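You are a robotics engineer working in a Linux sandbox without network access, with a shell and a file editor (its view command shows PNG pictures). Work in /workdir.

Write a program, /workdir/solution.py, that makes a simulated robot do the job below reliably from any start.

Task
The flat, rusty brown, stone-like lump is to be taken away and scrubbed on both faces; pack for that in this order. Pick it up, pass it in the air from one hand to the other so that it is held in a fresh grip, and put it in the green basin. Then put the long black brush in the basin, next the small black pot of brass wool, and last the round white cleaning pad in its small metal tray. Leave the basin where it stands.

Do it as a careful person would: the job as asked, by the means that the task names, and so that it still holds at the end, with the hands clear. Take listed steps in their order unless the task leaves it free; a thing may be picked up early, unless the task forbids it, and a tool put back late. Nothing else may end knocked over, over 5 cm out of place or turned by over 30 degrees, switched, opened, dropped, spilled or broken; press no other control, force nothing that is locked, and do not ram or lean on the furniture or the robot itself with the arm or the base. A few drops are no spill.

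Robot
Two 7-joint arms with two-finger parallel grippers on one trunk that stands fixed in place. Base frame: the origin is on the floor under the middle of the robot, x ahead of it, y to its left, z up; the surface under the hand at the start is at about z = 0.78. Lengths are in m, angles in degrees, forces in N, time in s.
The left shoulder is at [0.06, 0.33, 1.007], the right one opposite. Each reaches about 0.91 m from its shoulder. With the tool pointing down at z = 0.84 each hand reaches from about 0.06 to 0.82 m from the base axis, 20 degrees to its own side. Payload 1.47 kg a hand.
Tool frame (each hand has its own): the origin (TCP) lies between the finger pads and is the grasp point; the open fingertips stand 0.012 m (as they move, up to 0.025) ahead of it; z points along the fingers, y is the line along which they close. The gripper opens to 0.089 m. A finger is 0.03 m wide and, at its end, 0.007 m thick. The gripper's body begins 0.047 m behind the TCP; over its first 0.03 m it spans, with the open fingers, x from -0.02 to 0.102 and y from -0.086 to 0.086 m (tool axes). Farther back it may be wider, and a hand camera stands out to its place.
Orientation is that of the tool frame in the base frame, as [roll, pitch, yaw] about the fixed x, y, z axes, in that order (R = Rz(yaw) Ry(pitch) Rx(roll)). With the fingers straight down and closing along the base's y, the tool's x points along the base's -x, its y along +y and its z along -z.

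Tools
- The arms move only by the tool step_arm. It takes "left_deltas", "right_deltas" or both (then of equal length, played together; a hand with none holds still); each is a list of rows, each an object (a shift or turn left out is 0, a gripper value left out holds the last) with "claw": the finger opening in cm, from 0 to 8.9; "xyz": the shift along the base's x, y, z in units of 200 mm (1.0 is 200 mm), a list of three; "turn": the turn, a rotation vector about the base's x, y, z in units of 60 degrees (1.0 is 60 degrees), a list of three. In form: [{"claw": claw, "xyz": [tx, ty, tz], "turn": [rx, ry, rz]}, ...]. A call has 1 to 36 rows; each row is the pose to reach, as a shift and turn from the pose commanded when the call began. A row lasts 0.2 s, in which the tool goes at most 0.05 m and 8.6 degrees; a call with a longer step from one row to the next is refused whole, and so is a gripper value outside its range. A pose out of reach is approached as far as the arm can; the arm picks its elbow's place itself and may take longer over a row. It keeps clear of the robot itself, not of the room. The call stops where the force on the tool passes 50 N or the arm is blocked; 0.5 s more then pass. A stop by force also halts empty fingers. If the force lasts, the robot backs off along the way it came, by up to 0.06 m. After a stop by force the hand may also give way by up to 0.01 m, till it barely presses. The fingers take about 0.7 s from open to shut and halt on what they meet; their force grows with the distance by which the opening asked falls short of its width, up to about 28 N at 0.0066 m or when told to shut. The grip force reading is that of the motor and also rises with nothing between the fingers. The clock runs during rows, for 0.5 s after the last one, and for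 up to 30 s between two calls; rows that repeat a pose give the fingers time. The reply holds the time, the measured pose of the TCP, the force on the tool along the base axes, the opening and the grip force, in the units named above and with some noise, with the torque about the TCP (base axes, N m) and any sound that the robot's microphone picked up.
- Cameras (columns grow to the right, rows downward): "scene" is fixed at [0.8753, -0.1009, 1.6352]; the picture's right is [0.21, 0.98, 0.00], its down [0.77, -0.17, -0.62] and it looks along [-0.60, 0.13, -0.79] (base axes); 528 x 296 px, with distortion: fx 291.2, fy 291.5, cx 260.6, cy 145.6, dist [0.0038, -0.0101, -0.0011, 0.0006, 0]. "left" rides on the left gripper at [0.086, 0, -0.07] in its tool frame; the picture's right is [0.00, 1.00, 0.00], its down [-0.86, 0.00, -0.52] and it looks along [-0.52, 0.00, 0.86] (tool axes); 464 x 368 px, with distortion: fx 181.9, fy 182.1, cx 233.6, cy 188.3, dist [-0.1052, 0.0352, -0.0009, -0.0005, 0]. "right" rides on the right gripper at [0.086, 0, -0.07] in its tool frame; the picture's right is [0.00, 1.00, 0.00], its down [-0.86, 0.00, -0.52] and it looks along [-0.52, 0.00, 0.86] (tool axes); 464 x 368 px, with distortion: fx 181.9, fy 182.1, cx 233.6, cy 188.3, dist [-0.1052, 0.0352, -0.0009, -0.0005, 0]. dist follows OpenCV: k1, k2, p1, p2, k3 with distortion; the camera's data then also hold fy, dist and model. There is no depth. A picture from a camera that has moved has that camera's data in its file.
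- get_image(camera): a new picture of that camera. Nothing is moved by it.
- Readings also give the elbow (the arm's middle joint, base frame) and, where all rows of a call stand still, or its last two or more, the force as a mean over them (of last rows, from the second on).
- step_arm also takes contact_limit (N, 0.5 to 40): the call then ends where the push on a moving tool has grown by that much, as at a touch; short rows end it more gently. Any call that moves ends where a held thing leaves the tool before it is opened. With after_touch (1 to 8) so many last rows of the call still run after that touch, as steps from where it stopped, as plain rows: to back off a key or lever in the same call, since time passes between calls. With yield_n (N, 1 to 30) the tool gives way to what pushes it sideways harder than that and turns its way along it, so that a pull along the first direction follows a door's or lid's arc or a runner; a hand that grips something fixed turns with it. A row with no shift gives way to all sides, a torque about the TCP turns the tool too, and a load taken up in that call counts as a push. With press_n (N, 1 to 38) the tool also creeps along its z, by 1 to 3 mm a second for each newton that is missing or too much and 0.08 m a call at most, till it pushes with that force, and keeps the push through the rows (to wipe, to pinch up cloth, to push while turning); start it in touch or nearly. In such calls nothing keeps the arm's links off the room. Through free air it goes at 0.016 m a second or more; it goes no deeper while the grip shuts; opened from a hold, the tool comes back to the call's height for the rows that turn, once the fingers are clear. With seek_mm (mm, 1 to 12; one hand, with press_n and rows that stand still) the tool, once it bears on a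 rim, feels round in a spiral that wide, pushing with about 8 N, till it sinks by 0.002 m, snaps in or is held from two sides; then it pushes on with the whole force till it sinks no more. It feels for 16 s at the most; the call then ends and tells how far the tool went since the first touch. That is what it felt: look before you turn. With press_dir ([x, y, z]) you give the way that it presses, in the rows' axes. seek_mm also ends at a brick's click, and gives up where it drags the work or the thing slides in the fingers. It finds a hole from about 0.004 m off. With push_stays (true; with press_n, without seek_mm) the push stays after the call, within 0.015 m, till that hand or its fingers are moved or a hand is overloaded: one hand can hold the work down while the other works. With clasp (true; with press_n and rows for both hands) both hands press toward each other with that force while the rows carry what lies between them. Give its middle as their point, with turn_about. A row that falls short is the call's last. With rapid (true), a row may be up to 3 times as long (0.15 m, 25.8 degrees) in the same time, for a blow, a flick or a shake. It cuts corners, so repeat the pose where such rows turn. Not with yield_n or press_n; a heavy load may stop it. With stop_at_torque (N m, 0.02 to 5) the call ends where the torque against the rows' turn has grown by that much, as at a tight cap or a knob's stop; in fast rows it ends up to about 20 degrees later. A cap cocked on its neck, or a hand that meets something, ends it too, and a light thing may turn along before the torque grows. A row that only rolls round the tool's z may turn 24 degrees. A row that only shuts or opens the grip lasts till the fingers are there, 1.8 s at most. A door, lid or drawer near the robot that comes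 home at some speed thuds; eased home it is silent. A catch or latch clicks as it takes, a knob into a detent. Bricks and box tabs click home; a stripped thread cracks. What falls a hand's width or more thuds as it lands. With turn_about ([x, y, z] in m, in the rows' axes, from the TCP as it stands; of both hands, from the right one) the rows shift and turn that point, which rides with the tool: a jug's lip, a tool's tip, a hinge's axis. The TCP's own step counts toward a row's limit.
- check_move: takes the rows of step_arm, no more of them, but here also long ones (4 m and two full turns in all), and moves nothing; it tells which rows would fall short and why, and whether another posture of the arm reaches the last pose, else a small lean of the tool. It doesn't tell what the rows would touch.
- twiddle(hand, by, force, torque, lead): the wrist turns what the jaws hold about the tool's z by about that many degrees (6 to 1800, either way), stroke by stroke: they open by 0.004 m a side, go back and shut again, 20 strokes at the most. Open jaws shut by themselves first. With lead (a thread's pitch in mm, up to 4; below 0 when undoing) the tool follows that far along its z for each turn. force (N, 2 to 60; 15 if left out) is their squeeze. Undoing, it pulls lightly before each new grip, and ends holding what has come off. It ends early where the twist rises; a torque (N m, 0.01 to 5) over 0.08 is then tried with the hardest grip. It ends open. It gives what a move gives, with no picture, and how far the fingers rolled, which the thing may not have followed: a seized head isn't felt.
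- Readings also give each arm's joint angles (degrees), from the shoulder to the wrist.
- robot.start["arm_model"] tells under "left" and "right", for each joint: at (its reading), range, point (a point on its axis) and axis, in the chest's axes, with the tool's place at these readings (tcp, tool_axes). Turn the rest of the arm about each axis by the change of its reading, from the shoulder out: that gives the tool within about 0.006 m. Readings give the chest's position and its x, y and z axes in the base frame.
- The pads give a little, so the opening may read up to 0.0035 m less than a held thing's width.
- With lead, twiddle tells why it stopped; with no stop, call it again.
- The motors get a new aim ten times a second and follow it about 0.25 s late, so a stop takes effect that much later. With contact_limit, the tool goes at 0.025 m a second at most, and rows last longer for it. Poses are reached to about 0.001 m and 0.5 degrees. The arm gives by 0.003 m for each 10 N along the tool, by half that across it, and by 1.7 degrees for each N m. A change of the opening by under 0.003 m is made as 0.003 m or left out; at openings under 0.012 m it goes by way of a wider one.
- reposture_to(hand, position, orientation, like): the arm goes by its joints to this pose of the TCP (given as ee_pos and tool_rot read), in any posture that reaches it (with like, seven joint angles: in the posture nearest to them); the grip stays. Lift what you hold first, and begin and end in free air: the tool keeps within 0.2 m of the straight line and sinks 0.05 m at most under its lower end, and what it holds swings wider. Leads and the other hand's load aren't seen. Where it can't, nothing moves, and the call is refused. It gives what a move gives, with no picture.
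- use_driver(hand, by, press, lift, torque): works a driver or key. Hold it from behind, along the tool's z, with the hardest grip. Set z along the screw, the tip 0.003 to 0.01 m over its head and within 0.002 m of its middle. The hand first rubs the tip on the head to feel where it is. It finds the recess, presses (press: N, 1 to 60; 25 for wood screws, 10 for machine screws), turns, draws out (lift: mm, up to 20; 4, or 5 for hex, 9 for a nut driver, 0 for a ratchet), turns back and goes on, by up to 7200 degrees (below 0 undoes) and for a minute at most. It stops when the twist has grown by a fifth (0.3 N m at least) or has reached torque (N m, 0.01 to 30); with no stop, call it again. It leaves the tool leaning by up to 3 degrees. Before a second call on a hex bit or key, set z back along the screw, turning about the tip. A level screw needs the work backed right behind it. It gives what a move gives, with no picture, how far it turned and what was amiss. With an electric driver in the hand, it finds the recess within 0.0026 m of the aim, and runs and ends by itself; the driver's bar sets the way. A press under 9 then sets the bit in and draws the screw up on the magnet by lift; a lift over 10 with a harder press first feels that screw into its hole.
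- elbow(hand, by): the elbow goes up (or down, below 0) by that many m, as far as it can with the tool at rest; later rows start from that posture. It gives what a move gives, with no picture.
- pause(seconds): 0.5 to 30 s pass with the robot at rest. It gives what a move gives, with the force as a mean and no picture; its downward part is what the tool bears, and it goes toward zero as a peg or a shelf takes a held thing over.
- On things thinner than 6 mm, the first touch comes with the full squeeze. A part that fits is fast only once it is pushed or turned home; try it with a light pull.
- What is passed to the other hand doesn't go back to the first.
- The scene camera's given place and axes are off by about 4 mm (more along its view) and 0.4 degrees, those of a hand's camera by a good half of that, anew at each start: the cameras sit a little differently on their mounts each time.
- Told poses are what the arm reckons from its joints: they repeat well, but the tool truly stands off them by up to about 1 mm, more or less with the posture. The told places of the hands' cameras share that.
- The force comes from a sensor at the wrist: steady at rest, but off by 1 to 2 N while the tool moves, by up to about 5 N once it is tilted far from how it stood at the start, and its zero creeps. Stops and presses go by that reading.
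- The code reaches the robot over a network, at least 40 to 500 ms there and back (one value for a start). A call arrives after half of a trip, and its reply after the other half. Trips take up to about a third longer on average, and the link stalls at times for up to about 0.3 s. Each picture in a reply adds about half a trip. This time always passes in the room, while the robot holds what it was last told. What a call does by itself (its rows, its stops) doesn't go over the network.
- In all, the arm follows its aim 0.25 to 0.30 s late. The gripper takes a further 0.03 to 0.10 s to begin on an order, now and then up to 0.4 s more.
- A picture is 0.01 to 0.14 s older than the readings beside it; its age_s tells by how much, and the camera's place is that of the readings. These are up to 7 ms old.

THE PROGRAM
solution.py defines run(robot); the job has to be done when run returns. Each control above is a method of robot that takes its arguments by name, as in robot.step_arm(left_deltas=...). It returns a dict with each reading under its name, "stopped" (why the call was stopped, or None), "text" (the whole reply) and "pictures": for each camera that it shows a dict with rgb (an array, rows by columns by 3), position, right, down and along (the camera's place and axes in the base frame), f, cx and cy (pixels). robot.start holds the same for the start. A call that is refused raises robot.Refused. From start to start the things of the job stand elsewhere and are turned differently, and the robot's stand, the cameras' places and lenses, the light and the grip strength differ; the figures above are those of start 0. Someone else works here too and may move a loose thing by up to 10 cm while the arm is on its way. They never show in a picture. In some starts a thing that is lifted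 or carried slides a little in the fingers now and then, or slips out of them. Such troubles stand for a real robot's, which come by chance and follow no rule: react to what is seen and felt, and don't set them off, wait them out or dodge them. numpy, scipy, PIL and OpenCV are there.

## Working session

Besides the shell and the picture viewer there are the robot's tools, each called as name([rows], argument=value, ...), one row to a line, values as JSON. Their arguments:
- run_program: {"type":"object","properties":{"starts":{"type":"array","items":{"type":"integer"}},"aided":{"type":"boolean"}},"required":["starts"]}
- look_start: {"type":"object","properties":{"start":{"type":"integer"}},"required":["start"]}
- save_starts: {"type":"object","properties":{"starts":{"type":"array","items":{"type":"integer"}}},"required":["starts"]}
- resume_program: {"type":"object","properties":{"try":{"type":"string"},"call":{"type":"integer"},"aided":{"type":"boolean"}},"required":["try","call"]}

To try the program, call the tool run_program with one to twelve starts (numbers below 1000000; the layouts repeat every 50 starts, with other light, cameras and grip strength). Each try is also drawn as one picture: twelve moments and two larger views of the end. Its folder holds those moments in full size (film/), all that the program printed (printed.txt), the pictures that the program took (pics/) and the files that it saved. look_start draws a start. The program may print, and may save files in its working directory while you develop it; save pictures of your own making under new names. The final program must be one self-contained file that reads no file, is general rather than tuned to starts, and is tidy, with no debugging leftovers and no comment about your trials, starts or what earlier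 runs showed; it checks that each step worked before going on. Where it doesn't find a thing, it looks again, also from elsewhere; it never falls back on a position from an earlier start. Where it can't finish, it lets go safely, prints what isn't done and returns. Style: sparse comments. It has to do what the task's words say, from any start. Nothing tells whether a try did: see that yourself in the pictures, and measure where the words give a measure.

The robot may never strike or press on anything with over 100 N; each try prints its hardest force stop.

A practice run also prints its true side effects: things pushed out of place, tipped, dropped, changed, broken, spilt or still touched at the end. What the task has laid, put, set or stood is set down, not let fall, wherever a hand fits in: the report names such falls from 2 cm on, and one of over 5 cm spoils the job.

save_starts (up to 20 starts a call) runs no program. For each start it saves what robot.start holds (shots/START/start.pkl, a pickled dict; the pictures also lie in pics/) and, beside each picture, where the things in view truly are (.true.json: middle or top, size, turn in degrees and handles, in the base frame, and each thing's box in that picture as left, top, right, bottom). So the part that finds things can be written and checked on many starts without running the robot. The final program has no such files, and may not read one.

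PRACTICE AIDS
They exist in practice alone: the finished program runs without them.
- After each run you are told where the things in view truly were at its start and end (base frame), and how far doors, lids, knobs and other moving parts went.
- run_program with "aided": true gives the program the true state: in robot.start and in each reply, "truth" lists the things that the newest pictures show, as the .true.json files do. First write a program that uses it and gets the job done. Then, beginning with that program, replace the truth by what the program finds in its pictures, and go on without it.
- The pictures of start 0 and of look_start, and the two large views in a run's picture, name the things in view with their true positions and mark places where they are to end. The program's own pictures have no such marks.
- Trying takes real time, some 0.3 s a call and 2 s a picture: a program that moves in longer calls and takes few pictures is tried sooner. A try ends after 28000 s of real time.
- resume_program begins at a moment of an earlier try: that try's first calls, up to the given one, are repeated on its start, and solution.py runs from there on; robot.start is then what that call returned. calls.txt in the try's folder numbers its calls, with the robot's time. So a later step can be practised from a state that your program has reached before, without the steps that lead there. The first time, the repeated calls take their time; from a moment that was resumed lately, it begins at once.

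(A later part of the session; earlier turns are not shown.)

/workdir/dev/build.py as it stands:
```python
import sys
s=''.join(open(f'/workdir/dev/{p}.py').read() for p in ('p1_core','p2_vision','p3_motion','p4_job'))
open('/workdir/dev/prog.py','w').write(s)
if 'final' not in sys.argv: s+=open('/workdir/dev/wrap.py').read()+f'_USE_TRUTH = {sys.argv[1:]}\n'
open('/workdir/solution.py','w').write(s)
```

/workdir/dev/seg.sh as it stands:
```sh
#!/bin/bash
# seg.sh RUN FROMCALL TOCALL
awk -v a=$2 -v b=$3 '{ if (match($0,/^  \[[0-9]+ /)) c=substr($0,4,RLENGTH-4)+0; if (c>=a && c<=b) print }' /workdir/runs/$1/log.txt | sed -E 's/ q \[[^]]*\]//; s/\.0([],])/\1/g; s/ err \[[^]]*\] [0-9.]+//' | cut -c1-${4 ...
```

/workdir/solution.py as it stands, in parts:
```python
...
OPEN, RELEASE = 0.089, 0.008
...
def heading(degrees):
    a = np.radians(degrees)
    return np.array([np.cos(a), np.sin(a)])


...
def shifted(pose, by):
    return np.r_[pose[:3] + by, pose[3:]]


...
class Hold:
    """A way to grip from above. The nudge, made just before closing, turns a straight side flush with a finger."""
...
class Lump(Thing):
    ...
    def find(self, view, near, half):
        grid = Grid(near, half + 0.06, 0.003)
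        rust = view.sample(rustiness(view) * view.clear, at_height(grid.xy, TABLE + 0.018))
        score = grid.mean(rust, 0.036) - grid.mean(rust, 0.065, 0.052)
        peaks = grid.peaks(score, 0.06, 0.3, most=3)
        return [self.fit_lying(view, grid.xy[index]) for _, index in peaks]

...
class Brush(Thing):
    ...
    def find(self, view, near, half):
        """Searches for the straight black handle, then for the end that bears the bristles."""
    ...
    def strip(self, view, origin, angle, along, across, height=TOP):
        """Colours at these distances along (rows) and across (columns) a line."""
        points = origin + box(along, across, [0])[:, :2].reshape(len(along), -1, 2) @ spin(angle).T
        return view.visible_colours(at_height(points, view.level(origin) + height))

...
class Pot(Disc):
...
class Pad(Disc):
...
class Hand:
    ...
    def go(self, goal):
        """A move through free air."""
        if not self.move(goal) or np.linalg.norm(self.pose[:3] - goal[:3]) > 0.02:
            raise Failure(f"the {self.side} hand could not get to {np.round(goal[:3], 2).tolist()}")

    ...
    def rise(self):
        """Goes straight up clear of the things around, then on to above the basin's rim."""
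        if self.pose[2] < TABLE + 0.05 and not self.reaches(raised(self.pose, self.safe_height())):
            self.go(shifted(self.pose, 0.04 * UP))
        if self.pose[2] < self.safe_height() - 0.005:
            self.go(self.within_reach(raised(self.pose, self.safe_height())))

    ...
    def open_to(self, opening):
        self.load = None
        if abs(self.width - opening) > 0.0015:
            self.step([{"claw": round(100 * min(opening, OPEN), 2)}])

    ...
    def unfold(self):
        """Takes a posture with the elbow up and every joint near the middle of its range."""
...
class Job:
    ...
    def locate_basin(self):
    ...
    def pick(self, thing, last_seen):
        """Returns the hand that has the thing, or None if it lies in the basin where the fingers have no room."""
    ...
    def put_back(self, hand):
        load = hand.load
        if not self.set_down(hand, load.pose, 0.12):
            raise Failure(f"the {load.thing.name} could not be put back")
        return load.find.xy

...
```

```bash
cd /workdir; dev/seg.sh 019_start108 93 106; dev/seg.sh 019_start101 30 42; grep -h " IN " runs/01[6-9]_start*/log.txt | wc -l; for s in 105 107; do grep -n -A1 "^PACK black" runs/019_start$s/log.txt | head -3;  grep -A3 "^PACK black" runs/019_start$s/log.txt | tail -2 | cut -c1-60; done
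```

```text
  [93 216s] l [0.665, 0.183, 0.843] [0, -0, -20] T w 0.0696 F [-0.1, 0.2, 0.4] IN [-3, -0, 56] tilt 0 yaw -49 
  pic 21 left close_on call 94
  find cleaning pad pic 21 score 1.00 [0.665, 0.183] ang 0 flip False ERR [2.2, -1] yaw 69.0 tilt 0
  [95 218s] l [0.665, 0.183, 0.833] [0, -0, -20]  w 0.0696 F [0.1, -0.1, -0.2] IN [-2, -0, 47] tilt 0 yaw -49 
  [96 221s] l [0.665, 0.183, 0.803] [0, -0, -20] T w 0.0696 F [0, -0.2, 0.2] IN [-3, -0, 16] tilt 0 yaw -49 
  squeeze left 0.0548 27.9 [-0.2, -0.2, 0.4] True
  [99 226s] l [0.666, 0.183, 0.935] [0, 0, -20]  w 0.0548 F [0.1, 0.1, -0.3] IN [-3, -0, 16] tilt 0 yaw -50 
PUT_IN_BASIN cleaning pad
  place [0.408, 0.192, 0.807] [-0, 0, -168] rel [0.068, 0.012] room 0.008
  SLID call 100 t 226-231 left cleaning pad [-3, -0, 16] -> [-3, 0, 12] tilt 0 -> 0 z 0.965 w 0.0544 
  [101 236s] l [0.36, 0.184, 1.02] [-0, -0, -168]  w 0.0544 F [0, -0.1, -0.4] IN [-2, -0, 13] tilt 0 yaw -52 
  pic 22 left study_basin call 102
  basin [0.342, 0.182] [2, 2] taken cm2 106.96000000000001
  place [0.41, 0.194, 0.807] [-0, 0, -178] rel [0.068, 0.012] room 0.008
  [103 240s] l [0.41, 0.194, 0.935] [-0, 0, -178]  w 0.0544 F [0.2, 0.2, -0.4] IN [-2, 0, 12] tilt 0 yaw -51 
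  [104 244s] l [0.41, 0.194, 0.852] [-0, 0, -178] T w 0.0544 F [-0.2, 0.1, -0.1] IN [-2, -1, 12] tilt 0 yaw -51 
  [105 248s] l [0.41, 0.194, 0.795] [-0, 0, -178] T w 0.0544 F [0.1, 0.7, 0.7] IN [-3, 0, 12] tilt 0 yaw -51 stopped in row 13 (left hand): the force on the tool changed by as muc
  [32 76s] r [0.323, -0.205, 1.008] [-0, 15, -90]  w 0.0889 F [0.3, 0.1, 0] IN [4, 1, 70] tilt 15 yaw 131 
  [33 80s] r [0.32, -0.47, 1.1] [0, 0, -28]  w 0.0889 F [0.2, 0, 0]  
LAY_IN_BASIN rusty lump
  [34 82s] l [0.321, -0.175, 0.965] [0, -76, 1]  w 0.0234 F [0, 0.6, -8.6] IN [-0, 0, 14] tilt 14 yaw 40 
  SLID call 35 t 82-85 left rusty lump [-0, 0, 14] -> [1, -0, 21] tilt 14 -> 42 z 0.966 w 0.0234 
  [35 85s] l [0.339, 0.079, 0.98] [0, -48, 0]  w 0.0234 F [0, 0.2, -8.8] IN [1, -0, 21] tilt 42 yaw 34 
  pic 7 scene follow_basin call 36
  follow False
  [37 88s] l [0.339, 0.079, 0.965] [0, -48, 0]  w 0.0234 F [0, 0.1, -8.7] IN [0, 0, 21] tilt 42 yaw 33 
  [38 93s] l [0.339, 0.079, 0.866] [0, -48, 0] T w 0.0234 F [-0.1, 0.1, -8.5] IN [-0, -1, 25] tilt 43 yaw 34 
  [39 96s] l [0.339, 0.079, 0.809] [0, -48, 0] T w 0.0234 F [-0.2, 0.9, -7.1] IN [-0, -0, 24] tilt 43 yaw 33 stopped in row 12 (left hand): the force on the tool changed by as muc
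  [40 100s] l [0.34, 0.112, 0.842] [0, -48, 0]  w 0.0805 F [0.1, 0.1, 0.1] IN [3, -9, 60] tilt 0 yaw 33 
  [41 102s] l [0.34, 0.135, 0.863] [0, -48, 0]  w 0.0805 F [-0.2, 0.2, 0.2] IN [4, -8, 90] tilt 0 yaw 33 
  [42 104s] l [0.339, 0.135, 0.935] [0, -48, 0]  w 0.0805 F [0.2, 0.2, -0.1]  
1161
55:PACK black brush
56-PICK black brush
  [44 121s] l [0.611, 0.082, 1.023] [20.0, -9.0, -24.0]  err
  pic 9 left survey call 46
77:PACK black brush
78-PICK black brush
  [59 152s] l [0.611, 0.082, 1.023] [20.0, -9.0, -24.0]  err
  pic 12 left survey call 61
```

```bash
cd /workdir/dev; cat > x_head.py <<'E'

def _exp(self):
    self.right.unfold(); self.left.unfold(); self.locate_basin()
    self.to_do = [Brush()]; thing = self.to_do[0]
    Brush.holds = lambda s, find: [Hold(find.xy + 0.052 * heading(find.angle), find.angle + side, 0) for side in (0, 180)]
    hand = self.pick(thing, None); hand.rise()
    p = hand.pose
    for k in range(24):
        hand.go(shifted(p, [0, 0.08 * (k % 2), 0.03 * (k % 2)]))
    self.put_back(hand)
    Brush.tips = 0.0085
    hand = self.pick(thing, None); hand.rise(); self.put_back(hand)
Job.work = _exp
E
python build.py; cat x_head.py >> ../solution.py
```

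```text
(no output)
```

run_program(starts=[0,105,107], aided=true)

```text
start 0: the program ran to its end; ended at 269 s after 96 calls; force stops 0; side effects: none; picture: runs/020_start0/film.png
truly, at the start (base frame, m): rusty scrap iron lump middle [0.31, -0.211, 0.792], turned -61.0 degrees; basin top [0.34, 0.13, 0.784], turned 90.0 degrees; flux brush middle [0.62, -0.015, 0.789], turned 94.0 degrees; brass wool tip cleaner middle [0.54, 0.13, 0.795], turned 90.0 degrees; alcohol pad middle [0.616, 0.123, 0.787], turned 86.0 degrees; basin middle [0.34, 0.13, 0.833], turned 90.0 degrees; soldering iron middle [0.573, 0.23, 0.825], turned -180.0 degrees; soldering station middle [0.544, 0.38, 0.83], turned 90.0 degrees; insulating tape middle [0.5, -0.165, 0.789], turned 90.0 degrees; lid middle [0.52, -0.07, 0.798], turned 90.0 degrees; soldering iron stand middle [0.58, 0.23, 0.807], turned 90.0 degrees; rosin tin middle [0.52, -0.07, 0.79], turned 90.0 degrees; soldering station switch middle [0.611, 0.344, 0.814], turned to -12.0 degrees (shut -12.0, open 12.0); tube neck board middle [0.535, -0.281, 0.789], turned 90.0 degrees; solder reel middle [0.566, 0.028, 0.794], turned 70.0 degrees; temperature dial middle [0.618, 0.398, 0.813], turned to 0.0 degrees (shut 0.0, open 270.0)
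truly, at the end (base frame, m): rusty scrap iron lump middle [0.31, -0.211, 0.792], turned -61.0 degrees; basin top [0.34, 0.13, 0.784], turned 90.0 degrees; flux brush middle [0.641, -0.003, 0.789], turned 92.0 degrees; brass wool tip cleaner middle [0.54, 0.13, 0.795], turned 90.0 degrees; alcohol pad middle [0.616, 0.123, 0.787], turned 86.0 degrees; solder reel middle [0.566, 0.028, 0.794], turned 70.0 degrees; capacitor discharger middle [0.677, -0.019, 0.787], turned 102.0 degrees; pliers middle [0.743, 0.115, 0.788], turned 82.0 degrees; soldering iron middle [0.573, 0.23, 0.825], turned -180.0 degrees; lid middle [0.52, -0.07, 0.798], turned 90.0 degrees; rosin tin middle [0.52, -0.07, 0.79], turned 90.0 degrees; soldering iron stand middle [0.58, 0.23, 0.807], turned 90.0 degrees; thick cable offcut middle [0.678, -0.142, 0.784]; lighter middle [0.782, -0.096, 0.786], turned -45.0 degrees; black test probe middle [0.839, -0.01, 0.785], turned 32.0 degrees; lighter lever middle [0.809, -0.11, 0.786], slid to -0.0 (shut 0.0, open 0.003)
truly, parts that move: soldering station switch turns from -12 (shut) to 12 (open) degrees: -12 at the start, -12 to -12 on the way, -12 at the end; temperature dial turns from 0 (shut) to 270 (open) degrees: 0 at the start, 0 to 0 on the way, 0 at the end; lighter lever slides from 0 (shut) to 3 (open) mm: -0 at the start, -0 to -0 on the way, -0 at the end
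All four things are in the basin.
cpu 8 s pics 17 calls 96

start 105: the program ran to its end; ended at 334 s after 117 calls; force stops 0; side effects: none; picture: runs/020_start105/film.png
truly, at the start (base frame, m): rusty scrap iron lump middle [0.337, -0.314, 0.792], turned 149.0 degrees; basin top [0.34, 0.13, 0.784], turned 90.0 degrees; flux brush middle [0.333, -0.141, 0.789], turned -171.0 degrees; brass wool tip cleaner middle [0.54, 0.13, 0.795], turned 90.0 degrees; alcohol pad middle [0.655, 0.133, 0.787], turned -164.0 degrees; basin middle [0.34, 0.13, 0.833], turned 90.0 degrees; insulating tape middle [0.5, -0.165, 0.789], turned 90.0 degrees; lid middle [0.52, -0.07, 0.798], turned 90.0 degrees; soldering iron middle [0.573, 0.23, 0.825], turned -180.0 degrees; tube neck board middle [0.535, -0.281, 0.789], turned 90.0 degrees; solder reel middle [0.566, 0.028, 0.794], turned 70.0 degrees; rosin tin middle [0.52, -0.07, 0.79], turned 90.0 degrees
truly, at the end (base frame, m): rusty scrap iron lump middle [0.337, -0.314, 0.792], turned 149.0 degrees; basin top [0.34, 0.13, 0.784], turned 90.0 degrees; flux brush middle [0.336, -0.195, 0.789], turned -162.0 degrees; brass wool tip cleaner middle [0.54, 0.13, 0.795], turned 90.0 degrees; alcohol pad middle [0.655, 0.133, 0.787], turned -164.0 degrees; insulating tape middle [0.5, -0.165, 0.789], turned 90.0 degrees; cross screwdriver middle [0.23, -0.45, 0.795], turned 90.0 degrees; tube neck board middle [0.535, -0.281, 0.789], turned 90.0 degrees; lid middle [0.52, -0.07, 0.798], turned 90.0 degrees; rosin tin middle [0.52, -0.07, 0.79], turned 90.0 degrees; soldering station middle [0.544, 0.38, 0.83], turned 90.0 degrees; basin middle [0.34, 0.13, 0.833], turned 90.0 degrees; soldering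 station cord middle [0.514, 0.56, 0.794]; anode cap middle [0.545, -0.445, 0.787], turned 90.0 degrees; solder reel middle [0.566, 0.028, 0.794], turned 70.0 degrees; temperature dial middle [0.618, 0.398, 0.813], turned to 0.0 degrees (shut 0.0, open 270.0)
truly, parts that move: temperature dial turns from 0 (shut) to 270 (open) degrees: 0 at the start, 0 to 0 on the way, 0 at the end; soldering station switch turns from -12 (shut) to 12 (open) degrees: -12 at the start, -12 to -12 on the way, -12 at the end
All four things are in the basin.
cpu 12 s pics 22 calls 117

start 107: the program ran to its end; ended at 522 s after 178 calls; force stops 0; side effects: none; picture: runs/020_start107/film.png
truly, at the start (base frame, m): rusty scrap iron lump middle [0.287, -0.108, 0.792], turned -60.0 degrees; basin top [0.34, 0.18, 0.784], turned 90.0 degrees; flux brush middle [0.62, 0.035, 0.789], turned 94.0 degrees; brass wool tip cleaner middle [0.54, 0.18, 0.795], turned 90.0 degrees; alcohol pad middle [0.649, 0.163, 0.787], turned 93.0 degrees; basin middle [0.34, 0.18, 0.833], turned 90.0 degrees; insulating tape middle [0.5, -0.115, 0.789], turned 90.0 degrees; lid middle [0.52, -0.02, 0.798], turned 90.0 degrees; rosin tin middle [0.52, -0.02, 0.79], turned 90.0 degrees; tube neck board middle [0.535, -0.231, 0.789], turned 90.0 degrees
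truly, at the end (base frame, m): rusty scrap iron lump middle [0.287, -0.108, 0.792], turned -60.0 degrees; basin top [0.34, 0.18, 0.784], turned 90.0 degrees; flux brush middle [0.62, 0.035, 0.789], turned 94.0 degrees; brass wool tip cleaner middle [0.54, 0.18, 0.795], turned 90.0 degrees; alcohol pad middle [0.649, 0.163, 0.787], turned 93.0 degrees; cross screwdriver middle [0.23, -0.4, 0.795], turned 90.0 degrees; soldering station middle [0.544, 0.43, 0.83], turned 90.0 degrees; soldering station plug middle [0.52, 0.703, 0.88], turned 0.0 degrees; soldering station cord middle [0.514, 0.61, 0.794]; anode cap middle [0.545, -0.395, 0.787], turned 90.0 degrees; basin middle [0.34, 0.18, 0.833], turned 90.0 degrees; temperature dial middle [0.619, 0.448, 0.813], turned to 0.0 degrees (shut 0.0, open 270.0); soldering station switch middle [0.611, 0.394, 0.814], turned to -12.0 degrees (shut -12.0, open 12.0); soldering iron middle [0.573, 0.28, 0.825], turned -180.0 degrees; tube neck board middle [0.535, -0.231, 0.789], turned 90.0 degrees
truly, parts that move: temperature dial turns from 0 (shut) to 270 (open) degrees: 0 at the start, 0 to 0 on the way, 0 at the end; soldering station switch turns from -12 (shut) to 12 (open) degrees: -12 at the start, -12 to -12 on the way, -12 at the end; lighter lever slides from 0 (shut) to 3 (open) mm: -0 at the start, -0 to -0 on the way, -0 at the end; bench power supply switch turns from -12 (shut) to 12 (open) degrees: -12 at the start, -12 to -12 on the way, -12 at the end; voltage dial turns from 0 (shut) to 270 (open) degrees: 0 at the start, 0 to 0 on the way, 0 at the end
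Stopped: the black brush could not be picked up. Not in the basin: black brush.
cpu 29 s pics 51 calls 178
```

```bash
cd /workdir; for s in 0 105 107; do echo == $s; grep -E " IN |squeeze|slipped|Stopped|Error" runs/020_start$s/log.txt | sed -E 's/.*\[([0-9]+ [0-9]+s)\].* w ([0-9.]+) .*IN (.*)/\1 \2 \3/; s/\.0([],])/\1/g' | cut -c1-70 | paste - - ; done
```

```text
== 0
12 34s 0.0276 [36, -27, 56] tilt 0 yaw 179 	22 64s 0.0276 [-56, 2, 56] tilt 0 yaw 0 
29 88s 0.0276 [51, 1, 57] tilt 0 yaw -180 	35 102s 0.0276 [52, 1, 57] tilt 0 yaw 180 
42 125s 0.0276 [-59, 3, 56] tilt 0 yaw -0 	44 128s 0.0276 [-58, 2, 47] tilt 0 yaw 0 
45 131s 0.0276 [-59, 2, 17] tilt 0 yaw 0 	  squeeze left 0.012 28.0 [0.1, 0, 0.6] True
48 137s 0.012 [-48, 0, 67] tilt 41 yaw 0 	49 139s 0.012 [-48, 0, 68] tilt 41 yaw 0 
50 142s 0.012 [-48, -0, 67] tilt 41 yaw 0 	51 144s 0.012 [-48, -1, 67] tilt 41 yaw 0 
52 147s 0.012 [-48, 0, 67] tilt 41 yaw 0 	53 150s 0.012 [-48, -0, 67] tilt 41 yaw -0 
54 152s 0.012 [-48, 0, 67] tilt 41 yaw 0 	55 155s 0.012 [-48, 0, 67] tilt 41 yaw 0 
56 158s 0.012 [-48, 0, 67] tilt 41 yaw 0 	57 160s 0.012 [-49, -0, 67] tilt 41 yaw 0 
58 163s 0.012 [-48, 0, 68] tilt 41 yaw 0 	59 166s 0.012 [-48, -0, 67] tilt 41 yaw 0 
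60 168s 0.012 [-48, 0, 67] tilt 41 yaw 0 	61 171s 0.012 [-48, -1, 67] tilt 41 yaw 1 
62 173s 0.012 [-48, 0, 67] tilt 41 yaw 0 	63 176s 0.012 [-48, -0, 67] tilt 41 yaw -0 
64 179s 0.012 [-48, 0, 68] tilt 41 yaw 0 	65 181s 0.012 [-48, -0, 68] tilt 41 yaw 0 
66 184s 0.012 [-48, -1, 67] tilt 41 yaw 0 	67 187s 0.012 [-49, -0, 67] tilt 42 yaw 0 
68 189s 0.012 [-48, -0, 67] tilt 41 yaw -0 	69 192s 0.012 [-48, 0, 68] tilt 41 yaw 0 
70 194s 0.012 [-48, -0, 67] tilt 41 yaw 0 	71 197s 0.012 [-48, 0, 68] tilt 41 yaw 0 
72 200s 0.012 [-48, 0, 67] tilt 41 yaw 0 	73 202s 0.012 [-48, -1, 67] tilt 41 yaw 0 
74 208s 0.012 [-61, -0, 41] tilt 18 yaw 0 	75 211s 0.01 [-64, 0, 22] tilt 1 yaw -1 stopped in row 13 (left hand):
85 242s 0.0276 [-58, 2, 64] tilt 0 yaw -1 	87 245s 0.0276 [-59, 1, 54] tilt 0 yaw -1 
88 248s 0.0276 [-59, 3, 24] tilt 0 yaw -0 	  squeeze left 0.01 27.6 [0, 0.2, 0.4] True
91 254s 0.01 [-58, -0, 24] tilt 0 yaw -0 	92 256s 0.01 [-58, -1, 24] tilt 0 yaw -0 
93 261s 0.01 [-59, -0, 24] tilt 0 yaw -0 	94 265s 0.01 [-59, 0, 24] tilt 0 yaw -0 stopped in row 13 (left hand):
== 105
16 48s 0.0276 [52, -2, 57] tilt 0 yaw 180 	24 71s 0.0276 [53, -1, 56] tilt 0 yaw -180 
32 97s 0.0276 [-57, 0, 57] tilt 0 yaw 0 	34 100s 0.0276 [-58, -0, 47] tilt 0 yaw 1 
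35 103s 0.0276 [-58, 1, 17] tilt 0 yaw 1 	  squeeze left 0.012 27.7 [-0.1, -0.3, -0.3] True
38 108s 0.012 [-59, -0, 17] tilt 0 yaw -0 	39 110s 0.012 [-59, -0, 17] tilt 0 yaw -0 
40 113s 0.012 [-59, -1, 17] tilt 0 yaw -0 	41 115s 0.012 [-58, -0, 17] tilt 0 yaw -0 
42 118s 0.012 [-58, -1, 17] tilt 0 yaw -0 	43 120s 0.012 [-58, -0, 17] tilt 0 yaw -0 
44 123s 0.012 [-58, -1, 18] tilt 0 yaw -0 	45 126s 0.012 [-59, -1, 17] tilt 0 yaw -0 
46 128s 0.012 [-58, -1, 17] tilt 0 yaw -0 	47 131s 0.012 [-58, -0, 17] tilt 0 yaw -0 
48 134s 0.012 [-58, 0, 17] tilt 0 yaw -0 	49 136s 0.012 [-58, -0, 17] tilt 0 yaw -0 
50 139s 0.012 [-58, -0, 17] tilt 0 yaw -0 	51 141s 0.012 [-59, 0, 17] tilt 0 yaw -0 
52 144s 0.012 [-58, -0, 17] tilt 0 yaw -0 	53 147s 0.012 [-58, -0, 17] tilt 0 yaw -0 
54 149s 0.012 [-58, -0, 17] tilt 0 yaw -0 	55 152s 0.012 [-58, -1, 17] tilt 0 yaw -0 
56 154s 0.012 [-58, 0, 17] tilt 0 yaw -0 	57 157s 0.012 [-58, -0, 17] tilt 0 yaw -0 
58 160s 0.012 [-59, 0, 21] tilt 3 yaw -0 	59 162s 0.012 [-59, -0, 21] tilt 3 yaw -0 
60 165s 0.012 [-58, -0, 21] tilt 3 yaw -0 	61 167s 0.012 [-59, -0, 21] tilt 3 yaw -0 
62 170s 0.012 [-58, 1, 21] tilt 3 yaw -0 	63 173s 0.012 [-59, -0, 21] tilt 3 yaw -0 
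64 178s 0.012 [-58, -0, 20] tilt 3 yaw -0 	65 182s 0.012 [-59, 0, 19] tilt 0 yaw -0 stopped in row 13 (left hand)
89 260s 0.0276 [-52, -53, 64] tilt 0 yaw 8 	98 285s 0.0276 [54, -1, 64] tilt 0 yaw 179 
106 308s 0.0276 [52, -0, 64] tilt 0 yaw 180 	108 311s 0.0276 [57, -1, 55] tilt 0 yaw 179 
109 314s 0.0276 [58, 0, 24] tilt 0 yaw 179 	  squeeze right 0.01 28.2 [-0.7, 0.1, 0.3] True
112 319s 0.01 [58, -0, 23] tilt 1 yaw 180 	113 321s 0.01 [58, -0, 23] tilt 1 yaw 180 
114 326s 0.01 [58, 0, 24] tilt 1 yaw 180 	115 330s 0.01 [58, 0, 24] tilt 1 yaw -180 stopped in row 13 (right han
== 107
12 33s 0.0275 [52, 1, 56] tilt 0 yaw 180 	20 58s 0.0275 [-55, 2, 57] tilt 0 yaw -0 
22 61s 0.0275 [-57, 1, 46] tilt 0 yaw -0 	23 63s 0.0275 [-58, -0, 37] tilt 0 yaw -0 stopped in row 6 (right hand
24 66s 0.0275 [-57, 2, 77] tilt 0 yaw -0 	30 88s 0.0275 [51, 1, 56] tilt 0 yaw 180 
37 109s 0.0275 [-56, 1, 56] tilt 0 yaw -0 	39 112s 0.0275 [-57, -0, 48] tilt 0 yaw 0 
40 115s 0.0275 [-58, -1, 36] tilt 0 yaw 0 stopped in row 6 (left hand)	46 136s 0.0275 [-54, 1, 56] tilt 0 yaw -1 
48 139s 0.0275 [-57, 1, 47] tilt 0 yaw -0 	49 141s 0.0275 [-57, 1, 40] tilt 0 yaw -0 stopped in row 5 (right hand
50 143s 0.0275 [-56, 1, 79] tilt 0 yaw -0 	56 166s 0.0275 [36, 0, 72] tilt 0 yaw 180 
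58 168s 0.0275 [37, 1, 62] tilt 0 yaw 180 	59 171s 0.0275 [41, 1, 49] tilt 0 yaw 180 stopped in row 7 (left hand)
64 184s 0.0275 [63, 1, 46] tilt 0 yaw 180 	71 207s 0.0275 [51, 1, 57] tilt 0 yaw 180 
73 210s 0.0275 [55, 2, 47] tilt 0 yaw -180 	74 212s 0.0275 [56, 2, 40] tilt 0 yaw -180 stopped in row 5 (right han
75 214s 0.0275 [55, 1, 80] tilt 0 yaw -180 	81 235s 0.0275 [-67, 1, 44] tilt 0 yaw -1 
88 260s 0.0275 [23, 0, 78] tilt 0 yaw -180 	90 263s 0.0275 [28, 1, 69] tilt 0 yaw 180 
91 265s 0.0275 [34, 1, 58] tilt 0 yaw 180 stopped in row 6 (left hand)	96 279s 0.0275 [50, 0, 56] tilt 0 yaw 180 
126 372s 0.0285 [-54, 0, 57] tilt 0 yaw -1 	153 458s 0.0285 [-56, 1, 56] tilt 0 yaw -1 
161 483s 0.0275 [64, 1, 45] tilt 0 yaw 180 	167 498s 0.0275 [37, 0, 72] tilt 0 yaw 180 
169 501s 0.0275 [39, 0, 63] tilt 0 yaw -180 	170 503s 0.0275 [42, 1, 51] tilt 0 yaw 180 stopped in row 6 (left hand
Stopped: the black brush could not be picked up. Not in the basin: bla	
```

```bash
cd /workdir/dev; cat > x_head.py <<'E'

def _exp(self):
    self.right.unfold(); self.left.unfold(); self.locate_basin()
    Brush.holds = lambda s, find: [Hold(find.xy - 0.03 * heading(find.angle), find.angle, 0)]
    order = [Pad(), Pot(), Brush()]
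    if self.basin[1] > 0.16: order = [Pot(), Pad(), Brush()]
    for thing in order:
        self.to_do = [thing]; where = None
        for _ in range(3):
            try:
                self.missed = []
                hand = self.pick(thing, where); hand.rise()
                p = hand.pose
                for k in range(30):
                    hand.go(shifted(p, [0, 0.08 * (k % 2), 0.03 * (k % 2)]))
                self.put_back(hand)
                break
            except Dropped as d:
                print('dropped', d); where = d.where; hand.rise(); hand.open_to(OPEN)
Job.work = _exp
E
python build.py; cat x_head.py >> ../solution.py
cat > inlog.py <<'E'
import sys,re,glob
for d in sorted(glob.glob(f'/workdir/runs/{sys.argv[1]}_start*')):
    print('==',d[-12:]); last=None; on=False
    for l in open(d+'/log.txt'):
        if 'squeeze' in l: print(l.strip()[:40]); on=True; last=None
        elif l.startswith(('PICK','PUT_BACK','dropped','Stopped')): print(l.strip()[:60]); on=l.startswith('PUT')
        m=re.match(r'  \[(\d+) (\d+)s.* w ([\d.]+) .*IN \[(.*?)\] tilt (\d+)',l)
        if m:
            v=[float(x) for x in m[4].split(',')]+[float(m[5])]
            if not on: pre=v
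            elif last is None or max(abs(a-b) for a,b in zip(v,last))>1.5: print('   ',m[1],m[2]+'s',m[3],v, 'from %s'%pre if last is None else ''); last=v
E
```

```text
(no output)
```

run_program(starts=[0,101,105,107,108], aided=true)

```text
start 0: the program ran to its end; ended at 534 s after 209 calls; force stops 0; side effects: none; picture: runs/021_start0/film.png
truly, at the start (base frame, m): rusty scrap iron lump middle [0.31, -0.211, 0.792], turned -61.0 degrees; basin top [0.34, 0.13, 0.784], turned 90.0 degrees; flux brush middle [0.62, -0.015, 0.789], turned 94.0 degrees; brass wool tip cleaner middle [0.54, 0.13, 0.795], turned 90.0 degrees; alcohol pad middle [0.616, 0.123, 0.787], turned 86.0 degrees; basin middle [0.34, 0.13, 0.833], turned 90.0 degrees; soldering iron middle [0.573, 0.23, 0.825], turned -180.0 degrees; soldering station middle [0.544, 0.38, 0.83], turned 90.0 degrees; insulating tape middle [0.5, -0.165, 0.789], turned 90.0 degrees; lid middle [0.52, -0.07, 0.798], turned 90.0 degrees; soldering iron stand middle [0.58, 0.23, 0.807], turned 90.0 degrees; rosin tin middle [0.52, -0.07, 0.79], turned 90.0 degrees; soldering station switch middle [0.611, 0.344, 0.814], turned to -12.0 degrees (shut -12.0, open 12.0); tube neck board middle [0.535, -0.281, 0.789], turned 90.0 degrees; solder reel middle [0.566, 0.028, 0.794], turned 70.0 degrees; temperature dial middle [0.618, 0.398, 0.813], turned to 0.0 degrees (shut 0.0, open 270.0)
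truly, at the end (base frame, m): rusty scrap iron lump middle [0.31, -0.211, 0.792], turned -61.0 degrees; basin top [0.34, 0.13, 0.784], turned 90.0 degrees; flux brush middle [0.62, -0.014, 0.789], turned 94.0 degrees; brass wool tip cleaner middle [0.541, 0.131, 0.795], turned 83.0 degrees; alcohol pad middle [0.62, 0.142, 0.787], turned 63.0 degrees; capacitor discharger middle [0.677, -0.019, 0.787], turned 102.0 degrees; solder reel middle [0.566, 0.028, 0.794], turned 70.0 degrees; lid middle [0.52, -0.07, 0.798], turned 90.0 degrees; rosin tin middle [0.52, -0.07, 0.79], turned 90.0 degrees; thick cable offcut middle [0.678, -0.142, 0.784]; lighter middle [0.782, -0.096, 0.786], turned -45.0 degrees; insulating tape middle [0.5, -0.165, 0.789], turned 90.0 degrees; small circuit board middle [0.687, -0.212, 0.79], turned 111.0 degrees; pliers middle [0.743, 0.115, 0.788], turned 82.0 degrees; lighter lever middle [0.809, -0.11, 0.786], slid to -0.0 (shut 0.0, open 0.003); insulation offcut middle [0.81, -0.14, 0.783], turned 68.0 degrees
truly, parts that move: soldering station switch turns from -12 (shut) to 12 (open) degrees: -12 at the start, -12 to -12 on the way, -12 at the end; temperature dial turns from 0 (shut) to 270 (open) degrees: 0 at the start, 0 to 0 on the way, 0 at the end; lighter lever slides from 0 (shut) to 3 (open) mm: -0 at the start, -0 to -0 on the way, -0 at the end
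dropped the cleaning pad slipped from the left hand
dropped the cleaning pad slipped from the left hand
All four things are in the basin.
cpu 5 s pics 18 calls 209

start 101: the program ran to its end; ended at 425 s after 189 calls; force stops 0; side effects: none; picture: runs/021_start101/film.png
truly, at the start (base frame, m): rusty scrap iron lump middle [0.38, -0.234, 0.792], turned -173.0 degrees; basin top [0.34, 0.13, 0.784], turned 90.0 degrees; flux brush middle [0.62, -0.015, 0.789], turned 94.0 degrees; brass wool tip cleaner middle [0.54, 0.13, 0.795], turned 90.0 degrees; alcohol pad middle [0.649, 0.125, 0.787], turned -25.0 degrees; basin middle [0.34, 0.13, 0.833], turned 90.0 degrees; soldering iron middle [0.573, 0.23, 0.825], turned -180.0 degrees; soldering station middle [0.544, 0.38, 0.83], turned 90.0 degrees; soldering iron stand middle [0.58, 0.23, 0.807], turned 90.0 degrees; insulating tape middle [0.5, -0.165, 0.789], turned 90.0 degrees; lid middle [0.52, -0.07, 0.798], turned 90.0 degrees; solder reel middle [0.566, 0.028, 0.794], turned 70.0 degrees; rosin tin middle [0.52, -0.07, 0.79], turned 90.0 degrees; soldering station switch middle [0.611, 0.344, 0.814], turned to -12.0 degrees (shut -12.0, open 12.0)
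truly, at the end (base frame, m): rusty scrap iron lump middle [0.38, -0.234, 0.792], turned -173.0 degrees; basin top [0.34, 0.13, 0.784], turned 90.0 degrees; flux brush middle [0.619, -0.016, 0.789], turned 94.0 degrees; brass wool tip cleaner middle [0.538, 0.133, 0.795], turned 134.0 degrees; alcohol pad middle [0.666, 0.15, 0.787], turned -30.0 degrees; capacitor discharger middle [0.677, -0.019, 0.787], turned 102.0 degrees; solder reel middle [0.566, 0.028, 0.794], turned 70.0 degrees; lid middle [0.52, -0.07, 0.798], turned 90.0 degrees; rosin tin middle [0.52, -0.07, 0.79], turned 90.0 degrees; thick cable offcut middle [0.678, -0.142, 0.784]; lighter middle [0.782, -0.096, 0.786], turned -45.0 degrees; insulating tape middle [0.5, -0.165, 0.789], turned 90.0 degrees; small circuit board middle [0.687, -0.212, 0.79], turned 111.0 degrees; pliers middle [0.743, 0.115, 0.788], turned 82.0 degrees; lighter lever middle [0.809, -0.11, 0.786], slid to -0.0 (shut 0.0, open 0.003); insulation offcut middle [0.81, -0.14, 0.783], turned 68.0 degrees
truly, parts that move: soldering station switch turns from -12 (shut) to 12 (open) degrees: -12 at the start, -12 to -12 on the way, -12 at the end; temperature dial turns from 0 (shut) to 270 (open) degrees: 0 at the start, 0 to 0 on the way, 0 at the end; bench power supply switch turns from -12 (shut) to 12 (open) degrees: -12 at the start, -12 to -12 on the way, -12 at the end; lighter lever slides from 0 (shut) to 3 (open) mm: -0 at the start, -0 to -0 on the way, -0 at the end
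dropped the pot of brass wool slipped from the left hand
All four things are in the basin.
cpu 5 s pics 17 calls 189

start 105: the program ran to its end; ended at 601 s after 227 calls; force stops 0; side effects: flux brush was dropped, not set down; flux brush was let fall 13 cm into its place; picture: runs/021_start105/film.png
truly, at the start (base frame, m): rusty scrap iron lump middle [0.337, -0.314, 0.792], turned 149.0 degrees; basin top [0.34, 0.13, 0.784], turned 90.0 degrees; flux brush middle [0.333, -0.141, 0.789], turned -171.0 degrees; brass wool tip cleaner middle [0.54, 0.13, 0.795], turned 90.0 degrees; alcohol pad middle [0.655, 0.133, 0.787], turned -164.0 degrees; basin middle [0.34, 0.13, 0.833], turned 90.0 degrees; insulating tape middle [0.5, -0.165, 0.789], turned 90.0 degrees; lid middle [0.52, -0.07, 0.798], turned 90.0 degrees; soldering iron middle [0.573, 0.23, 0.825], turned -180.0 degrees; tube neck board middle [0.535, -0.281, 0.789], turned 90.0 degrees; solder reel middle [0.566, 0.028, 0.794], turned 70.0 degrees; rosin tin middle [0.52, -0.07, 0.79], turned 90.0 degrees
truly, at the end (base frame, m): rusty scrap iron lump middle [0.337, -0.314, 0.792], turned 149.0 degrees; basin top [0.34, 0.13, 0.784], turned 90.0 degrees; flux brush middle [0.331, -0.134, 0.786], turned -163.0 degrees; brass wool tip cleaner middle [0.542, 0.134, 0.795], turned 57.0 degrees; alcohol pad middle [0.654, 0.132, 0.787], turned -165.0 degrees; cross screwdriver middle [0.23, -0.45, 0.795], turned 90.0 degrees; soldering station middle [0.544, 0.38, 0.83], turned 90.0 degrees; soldering station cord middle [0.514, 0.56, 0.794]; anode cap middle [0.545, -0.445, 0.787], turned 90.0 degrees; degaussing lead middle [0.599, -0.556, 0.8]; tube screw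 middle [0.571, -0.682, 0.837], turned 99.0 degrees; temperature dial middle [0.618, 0.398, 0.813], turned to 0.0 degrees (shut 0.0, open 270.0); tube neck board middle [0.535, -0.281, 0.789], turned 90.0 degrees; soldering station switch middle [0.611, 0.344, 0.814], turned to -12.0 degrees (shut -12.0, open 12.0); basin middle [0.34, 0.13, 0.833], turned 90.0 degrees
truly, parts that move: temperature dial turns from 0 (shut) to 270 (open) degrees: 0 at the start, 0 to 0 on the way, 0 at the end; soldering station switch turns from -12 (shut) to 12 (open) degrees: -12 at the start, -12 to -12 on the way, -12 at the end
dropped the pot of brass wool slipped from the left hand
dropped the black brush slipped from the left hand
Stopped: the black brush could not be found within reach. Not in the basin: black brush.
cpu 21 s pics 33 calls 227

start 107: the program ran to its end; ended at 538 s after 218 calls; force stops 0; side effects: none; picture: runs/021_start107/film.png
truly, at the start (base frame, m): rusty scrap iron lump middle [0.287, -0.108, 0.792], turned -60.0 degrees; basin top [0.34, 0.18, 0.784], turned 90.0 degrees; flux brush middle [0.62, 0.035, 0.789], turned 94.0 degrees; brass wool tip cleaner middle [0.54, 0.18, 0.795], turned 90.0 degrees; alcohol pad middle [0.649, 0.163, 0.787], turned 93.0 degrees; basin middle [0.34, 0.18, 0.833], turned 90.0 degrees; insulating tape middle [0.5, -0.115, 0.789], turned 90.0 degrees; lid middle [0.52, -0.02, 0.798], turned 90.0 degrees; rosin tin middle [0.52, -0.02, 0.79], turned 90.0 degrees; tube neck board middle [0.535, -0.231, 0.789], turned 90.0 degrees
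truly, at the end (base frame, m): rusty scrap iron lump middle [0.287, -0.108, 0.792], turned -60.0 degrees; basin top [0.34, 0.18, 0.784], turned 90.0 degrees; flux brush middle [0.614, 0.034, 0.789], turned 95.0 degrees; brass wool tip cleaner middle [0.542, 0.179, 0.795], turned 78.0 degrees; alcohol pad middle [0.648, 0.163, 0.787], turned 37.0 degrees; capacitor discharger middle [0.677, 0.031, 0.787], turned 102.0 degrees; solder reel middle [0.563, 0.079, 0.794], turned 75.0 degrees; lid middle [0.52, -0.02, 0.798], turned 90.0 degrees; rosin tin middle [0.52, -0.02, 0.79], turned 90.0 degrees; thick cable offcut middle [0.678, -0.092, 0.784]; insulating tape middle [0.5, -0.115, 0.789], turned 90.0 degrees; lighter middle [0.782, -0.047, 0.786], turned -45.0 degrees; small circuit board middle [0.687, -0.163, 0.79], turned 111.0 degrees; pliers middle [0.743, 0.165, 0.788], turned 82.0 degrees; lighter lever middle [0.809, -0.061, 0.786], slid to -0.0 (shut 0.0, open 0.003); insulation offcut middle [0.81, -0.09, 0.783], turned 68.0 degrees
truly, parts that move: temperature dial turns from 0 (shut) to 270 (open) degrees: 0 at the start, 0 to 0 on the way, 0 at the end; soldering station switch turns from -12 (shut) to 12 (open) degrees: -12 at the start, -12 to -12 on the way, -12 at the end; lighter lever slides from 0 (shut) to 3 (open) mm: -0 at the start, -0 to -0 on the way, -0 at the end
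dropped the cleaning pad slipped from the left hand
dropped the black brush slipped from the right hand
All four things are in the basin.
cpu 6 s pics 17 calls 218

start 108: the program ran to its end; ended at 369 s after 164 calls; force stops 0; side effects: none; picture: runs/021_start108/film.png
truly, at the start (base frame, m): rusty scrap iron lump middle [0.316, -0.242, 0.792], turned -24.0 degrees; basin top [0.34, 0.18, 0.784], turned 90.0 degrees; flux brush middle [0.62, 0.035, 0.789], turned 94.0 degrees; brass wool tip cleaner middle [0.54, 0.18, 0.795], turned 90.0 degrees; alcohol pad middle [0.663, 0.184, 0.787], turned -69.0 degrees; basin middle [0.34, 0.18, 0.833], turned 90.0 degrees; insulating tape middle [0.5, -0.115, 0.789], turned 90.0 degrees; lid middle [0.52, -0.02, 0.798], turned 90.0 degrees; rosin tin middle [0.52, -0.02, 0.79], turned 90.0 degrees; tube neck board middle [0.535, -0.231, 0.789], turned 90.0 degrees; solder reel middle [0.566, 0.077, 0.794], turned 70.0 degrees; soldering iron middle [0.573, 0.28, 0.825], turned -180.0 degrees
truly, at the end (base frame, m): rusty scrap iron lump middle [0.316, -0.242, 0.792], turned -24.0 degrees; basin top [0.34, 0.18, 0.784], turned 90.0 degrees; flux brush middle [0.619, 0.035, 0.789], turned 93.0 degrees; brass wool tip cleaner middle [0.54, 0.181, 0.795], turned 86.0 degrees; alcohol pad middle [0.662, 0.182, 0.787], turned -74.0 degrees; capacitor discharger middle [0.677, 0.031, 0.787], turned 102.0 degrees; solder reel middle [0.566, 0.077, 0.794], turned 70.0 degrees; lid middle [0.52, -0.02, 0.798], turned 90.0 degrees; rosin tin middle [0.52, -0.02, 0.79], turned 90.0 degrees; thick cable offcut middle [0.678, -0.092, 0.784]; lighter middle [0.782, -0.047, 0.786], turned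 -45.0 degrees; insulating tape middle [0.5, -0.115, 0.789], turned 90.0 degrees; small circuit board middle [0.687, -0.163, 0.79], turned 111.0 degrees; pliers middle [0.743, 0.165, 0.788], turned 82.0 degrees; lighter lever middle [0.809, -0.061, 0.786], slid to -0.0 (shut 0.0, open 0.003); insulation offcut middle [0.81, -0.09, 0.783], turned 68.0 degrees
truly, parts that move: temperature dial turns from 0 (shut) to 270 (open) degrees: 0 at the start, 0 to 0 on the way, 0 at the end; soldering station switch turns from -12 (shut) to 12 (open) degrees: -12 at the start, -12 to -12 on the way, -12 at the end; bench power supply switch turns from -12 (shut) to 12 (open) degrees: -12 at the start, -12 to -12 on the way, -12 at the end; lighter lever slides from 0 (shut) to 3 (open) mm: -0 at the start, -0 to -0 on the way, -0 at the end
dropped the cleaning pad slipped from the left hand
All four things are in the basin.
cpu 4 s pics 14 calls 164
```

```bash
cd /workdir/dev; python inlog.py 021
```

```text
== s/021_start0
PICK cleaning pad
squeeze left 0.0548 27.8 [0.1, 0.1, 0.3]
    17 41s 0.0548 [-2.0, 0.0, 17.0, 0.0] from [-2.0, -1.0, 17.0, 0.0]
dropped the cleaning pad slipped from the left hand
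PICK cleaning pad
squeeze left 0.0544 27.8 [-0.1, 0.4, 0.2
    48 116s 0.0544 [-1.0, 1.0, 17.0, 0.0] from [-0.0, 1.0, 17.0, 0.0]
    53 128s 0.0544 [1.0, 0.0, 16.0, 4.0] 
dropped the cleaning pad slipped from the left hand
PICK cleaning pad
squeeze left 0.0556 26.9 [0.4, 0.5, 2.7]
    74 178s 0.0556 [-2.0, 0.0, 17.0, 0.0] from [-1.0, 1.0, 16.0, 0.0]
    91 222s 0.0544 [-1.0, -0.0, 14.0, 2.0] 
PUT_BACK cleaning pad
PICK pot of brass wool
squeeze left 0.0672 27.6 [-0.5, 0.4, 2.8
    124 305s 0.0672 [-2.0, 1.0, 17.0, 0.0] from [-1.0, 2.0, 17.0, 0.0]
    138 342s 0.066 [-0.0, 1.0, 18.0, 2.0] 
    142 352s 0.066 [-0.0, 1.0, 24.0, 2.0] 
PUT_BACK pot of brass wool
PICK black brush
squeeze right 0.012 27.9 [0.1, -0.2, -0.
    174 439s 0.012 [26.0, 0.0, 17.0, 0.0] from [26.0, 1.0, 17.0, 0.0]
    178 449s 0.012 [27.0, 0.0, 19.0, 3.0] 
PUT_BACK black brush
    207 529s 0.012 [26.0, 1.0, 18.0, 0.0] 
== 021_start101
PICK cleaning pad
squeeze left 0.0549 23.3 [-0.2, 0.2, 0.3
    25 51s 0.0542 [0.0, 1.0, 18.0, 0.0] from [-1.0, 1.0, 17.0, 0.0]
PUT_BACK cleaning pad
PICK pot of brass wool
squeeze left 0.0672 24.2 [-0.6, 0.4, -0.
    72 158s 0.0672 [-1.0, 0.0, 16.0, 0.0] from [-1.0, -1.0, 16.0, 0.0]
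dropped the pot of brass wool slipped from the left hand
PICK pot of brass wool
squeeze left 0.0675 24.3 [-1.3, 0.5, 2.0
    104 226s 0.0675 [-2.0, 0.0, 18.0, 0.0] from [-1.0, -0.0, 17.0, 0.0]
    133 293s 0.0661 [-2.0, 1.0, 19.0, 2.0] 
PUT_BACK pot of brass wool
    136 302s 0.0661 [-3.0, 1.0, 21.0, 2.0] 
PICK black brush
squeeze right 0.0119 24.2 [0.0, 0.3, 0.0
    154 343s 0.0119 [27.0, 0.0, 17.0, 1.0] from [27.0, 1.0, 17.0, 0.0]
    160 356s 0.0119 [27.0, 0.0, 19.0, 3.0] 
    163 363s 0.0119 [27.0, -0.0, 21.0, 6.0] 
    179 400s 0.0119 [28.0, -0.0, 22.0, 8.0] 
PUT_BACK black brush
    187 422s 0.0119 [28.0, 0.0, 22.0, 6.0] 
== 021_start105
PICK cleaning pad
squeeze left 0.0555 28.5 [0.1, 0.1, 0.1]
    17 40s 0.0555 [-2.0, 0.0, 17.0, 0.0] from [-1.0, -1.0, 16.0, 0.0]
PUT_BACK cleaning pad
PICK pot of brass wool
squeeze left 0.0672 27.3 [0.2, -0.4, -0.
    67 163s 0.0672 [-3.0, -0.0, 17.0, 0.0] from [-2.0, 0.0, 17.0, 0.0]
dropped the pot of brass wool slipped from the left hand
PICK pot of brass wool
squeeze left 0.066 28.1 [-0.3, 0.3, 2.5]
    101 243s 0.066 [-3.0, 0.0, 17.0, 0.0] from [-2.0, -1.0, 18.0, 0.0]
    116 281s 0.066 [-2.0, -0.0, 15.0, 2.0] 
PUT_BACK pot of brass wool
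    133 328s 0.066 [-3.0, -0.0, 19.0, 2.0] 
PICK black brush
squeeze left 0.012 27.7 [-0.5, 0.0, 0.4]
    155 388s 0.012 [26.0, 0.0, 17.0, 1.0] from [26.0, 1.0, 18.0, 0.0]
dropped the black brush slipped from the left hand
PICK black brush
Stopped: the black brush could not be found within reach. No
== 021_start107
PICK pot of brass wool
squeeze left 0.0675 27.8 [0.0, 0.6, 0.2]
    17 38s 0.0675 [-1.0, 0.0, 17.0, 0.0] from [-1.0, -1.0, 17.0, 0.0]
    21 48s 0.0675 [-1.0, 1.0, 20.0, 1.0] 
PUT_BACK pot of brass wool
    49 122s 0.0664 [-0.0, 1.0, 21.0, 3.0] 
PICK cleaning pad
squeeze left 0.0557 27.9 [0.3, 0.3, 0.5]
    64 154s 0.0557 [-1.0, 0.0, 18.0, 0.0] from [-1.0, -1.0, 17.0, 0.0]
dropped the cleaning pad slipped from the left hand
PICK cleaning pad
squeeze left 0.0557 28.0 [0.4, 0.4, 2.7]
    83 196s 0.0557 [-2.0, -0.0, 23.0, 3.0] from [-2.0, -1.0, 17.0, 0.0]
    109 262s 0.0552 [-2.0, 0.0, 21.0, 3.0] 
PUT_BACK cleaning pad
PICK black brush
squeeze right 0.012 28.0 [0.1, 0.2, 1.1]
    133 325s 0.012 [26.0, 0.0, 35.0, 25.0] from [27.0, 1.0, 16.0, 0.0]
    148 359s 0.012 [25.0, 0.0, 37.0, 26.0] 
    161 389s 0.012 [27.0, 0.0, 37.0, 27.0] 
PUT_BACK black brush
    165 401s 0.012 [27.0, 0.0, 34.0, 23.0] 
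dropped the black brush slipped from the right hand
PICK black brush
squeeze right 0.012 28.3 [-0.1, -0.3, 0.
    183 453s 0.012 [27.0, -0.0, 19.0, 4.0] from [28.0, 0.0, 17.0, 0.0]
    195 481s 0.012 [28.0, 0.0, 21.0, 7.0] 
PUT_BACK black brush
== 021_start108
PICK pot of brass wool
squeeze left 0.0672 27.9 [0.3, -0.1, 0.1
    17 34s 0.0672 [-1.0, 0.0, 17.0, 0.0] from [-2.0, 1.0, 17.0, 0.0]
PUT_BACK pot of brass wool
PICK cleaning pad
squeeze left 0.0544 28.0 [0.1, -0.4, 0.2
dropped the cleaning pad slipped from the left hand
PICK cleaning pad
squeeze left 0.0556 27.7 [0.3, 0.5, 2.7]
    79 169s 0.0556 [-2.0, 0.0, 17.0, 0.0] from [-2.0, -1.0, 17.0, 0.0]
PUT_BACK cleaning pad
PICK black brush
squeeze right 0.012 27.7 [0.3, -0.1, 0.2
    129 288s 0.012 [28.0, 0.0, 18.0, 0.0] from [28.0, 1.0, 17.0, 0.0]
PUT_BACK black brush
    161 362s 0.012 [29.0, -0.0, 20.0, 4.0] 
```

```bash
cd /workdir; for s in 0 101 105 107 108; do echo == $s; grep -E "SLID|^dropped|squeeze" -B1 runs/021_start$s/log.txt | grep -vE "^--|squeeze" | sed -E 's/ q \[[^]]*\]//; s/\.0([],])/\1/g; s/ err \[[^]]*\] [0-9.]+//' | grep -B1 -E "^dropped" | cut -c1-250; done; grep -n "dropped" -A12 runs/021_start105/log.txt | tail -14 | sed -E 's/ q \[[^]]*\]//; s/\.0([],])/\1/g; s/ err \[[^]]*\] [0-9.]+//' | cut -c1-200
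```

```text
== 0
  SLID call 34 t 82-85 left cleaning pad [-3, 1, 16] -> [-5, -11, 149] tilt 0 -> 0 z 0.787 w 0.0 stopped in row 7 (left hand): the held thing left the tool; the commanded pose is now the 
dropped the cleaning pad slipped from the left hand
--
  SLID call 60 t 145-146 left cleaning pad [2, 0, 17] -> [15, 23, 161] tilt 4 -> 0 z 0.787 w 0.0 stopped in row 3 (left hand): the held thing left the tool; the commanded pose is now the 
dropped the cleaning pad slipped from the left hand
== 101
  [89 197s] l [0.541, 0.13, 0.935] [-0, -0, 20]  w 0.0336 F [-0.6, 0.3, -0.3]  stopped in row 8 (left hand): the held thing left the tool; the comman
dropped the pot of brass wool slipped from the left hand
== 105
  [86 211s] l [0.542, 0.129, 0.935] [-0, 0, -20]  w 0.034 F [-0.1, -0.1, -0.1]  stopped in row 8 (left hand): the held thing left the tool; the comman
dropped the pot of brass wool slipped from the left hand
--
  SLID call 178 t 444-447 left black brush [26, 0, 17] -> [26, 7, 149] tilt 1 -> 90 z 0.786 w 0.0 stopped in row 8 (left hand): the held thing left the tool; the commanded pose is now the 
dropped the black brush slipped from the left hand
== 107
  SLID call 69 t 164-166 left cleaning pad [-1, -0, 18] -> [-2, -1, 147] tilt 0 -> 0 z 0.787 w 0.0 stopped in row 8 (left hand): the held thing left the tool; the commanded pose is now the 
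dropped the cleaning pad slipped from the left hand
--
  [165 401s] r [0.62, 0.008, 0.85] [-0, -0, 94] T w 0.012 F [0, -0.1, 0.9] IN [27, 0, 34] tilt 23 yaw 1 
dropped the black brush slipped from the right hand
== 108
  [64 140s] l [0.664, 0.183, 0.935] [0, -0, -20]  w 0.028 F [0.2, -0.2, -0.1]  stopped in row 10 (left hand): the held thing left the tool; the comma
dropped the cleaning pad slipped from the left hand
--
201:dropped the black brush slipped from the left hand
202-PICK black brush
203-  [181 459s] l [0.32, 0.47, 1.1] [0, 0, 28]  w 0.0888 F [-0.7, -0.2, -0.3]  
204-  [182 464s] r [0.313, -0.167, 1.023] [19, 12, 33]  w 0.0888 F [-0.6, -0.3, -0.4]  
205-  pic 16 right survey call 183
206-  find black brush pic 16 none [0.331, -0.134, 0.786]
207-  [184 470s] r [0.32, -0.47, 1.1] [0, 0, -28]  w 0.0888 F [-0.5, -0.1, -0.1]  
208-  [185 474s] l [0.611, 0.082, 1.023] [20, -9, -24]  w 0.0888 F [-0.3, 0.1, -0.2]  
209-  pic 17 left survey call 186
210-  find black brush pic 17 none [0.331, -0.134, 0.786]
211-  [187 481s] l [0.32, 0.47, 1.1] [0, 0, 28]  w 0.0888 F [-0.3, -0.3, -0.1]  
212-  [188 485s] r [0.37, -0.218, 1.023] [21, 7, 20]  w 0.0888 F [-0.4, -0.7, -0.2]  
213-  pic 18 right survey call 189
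```

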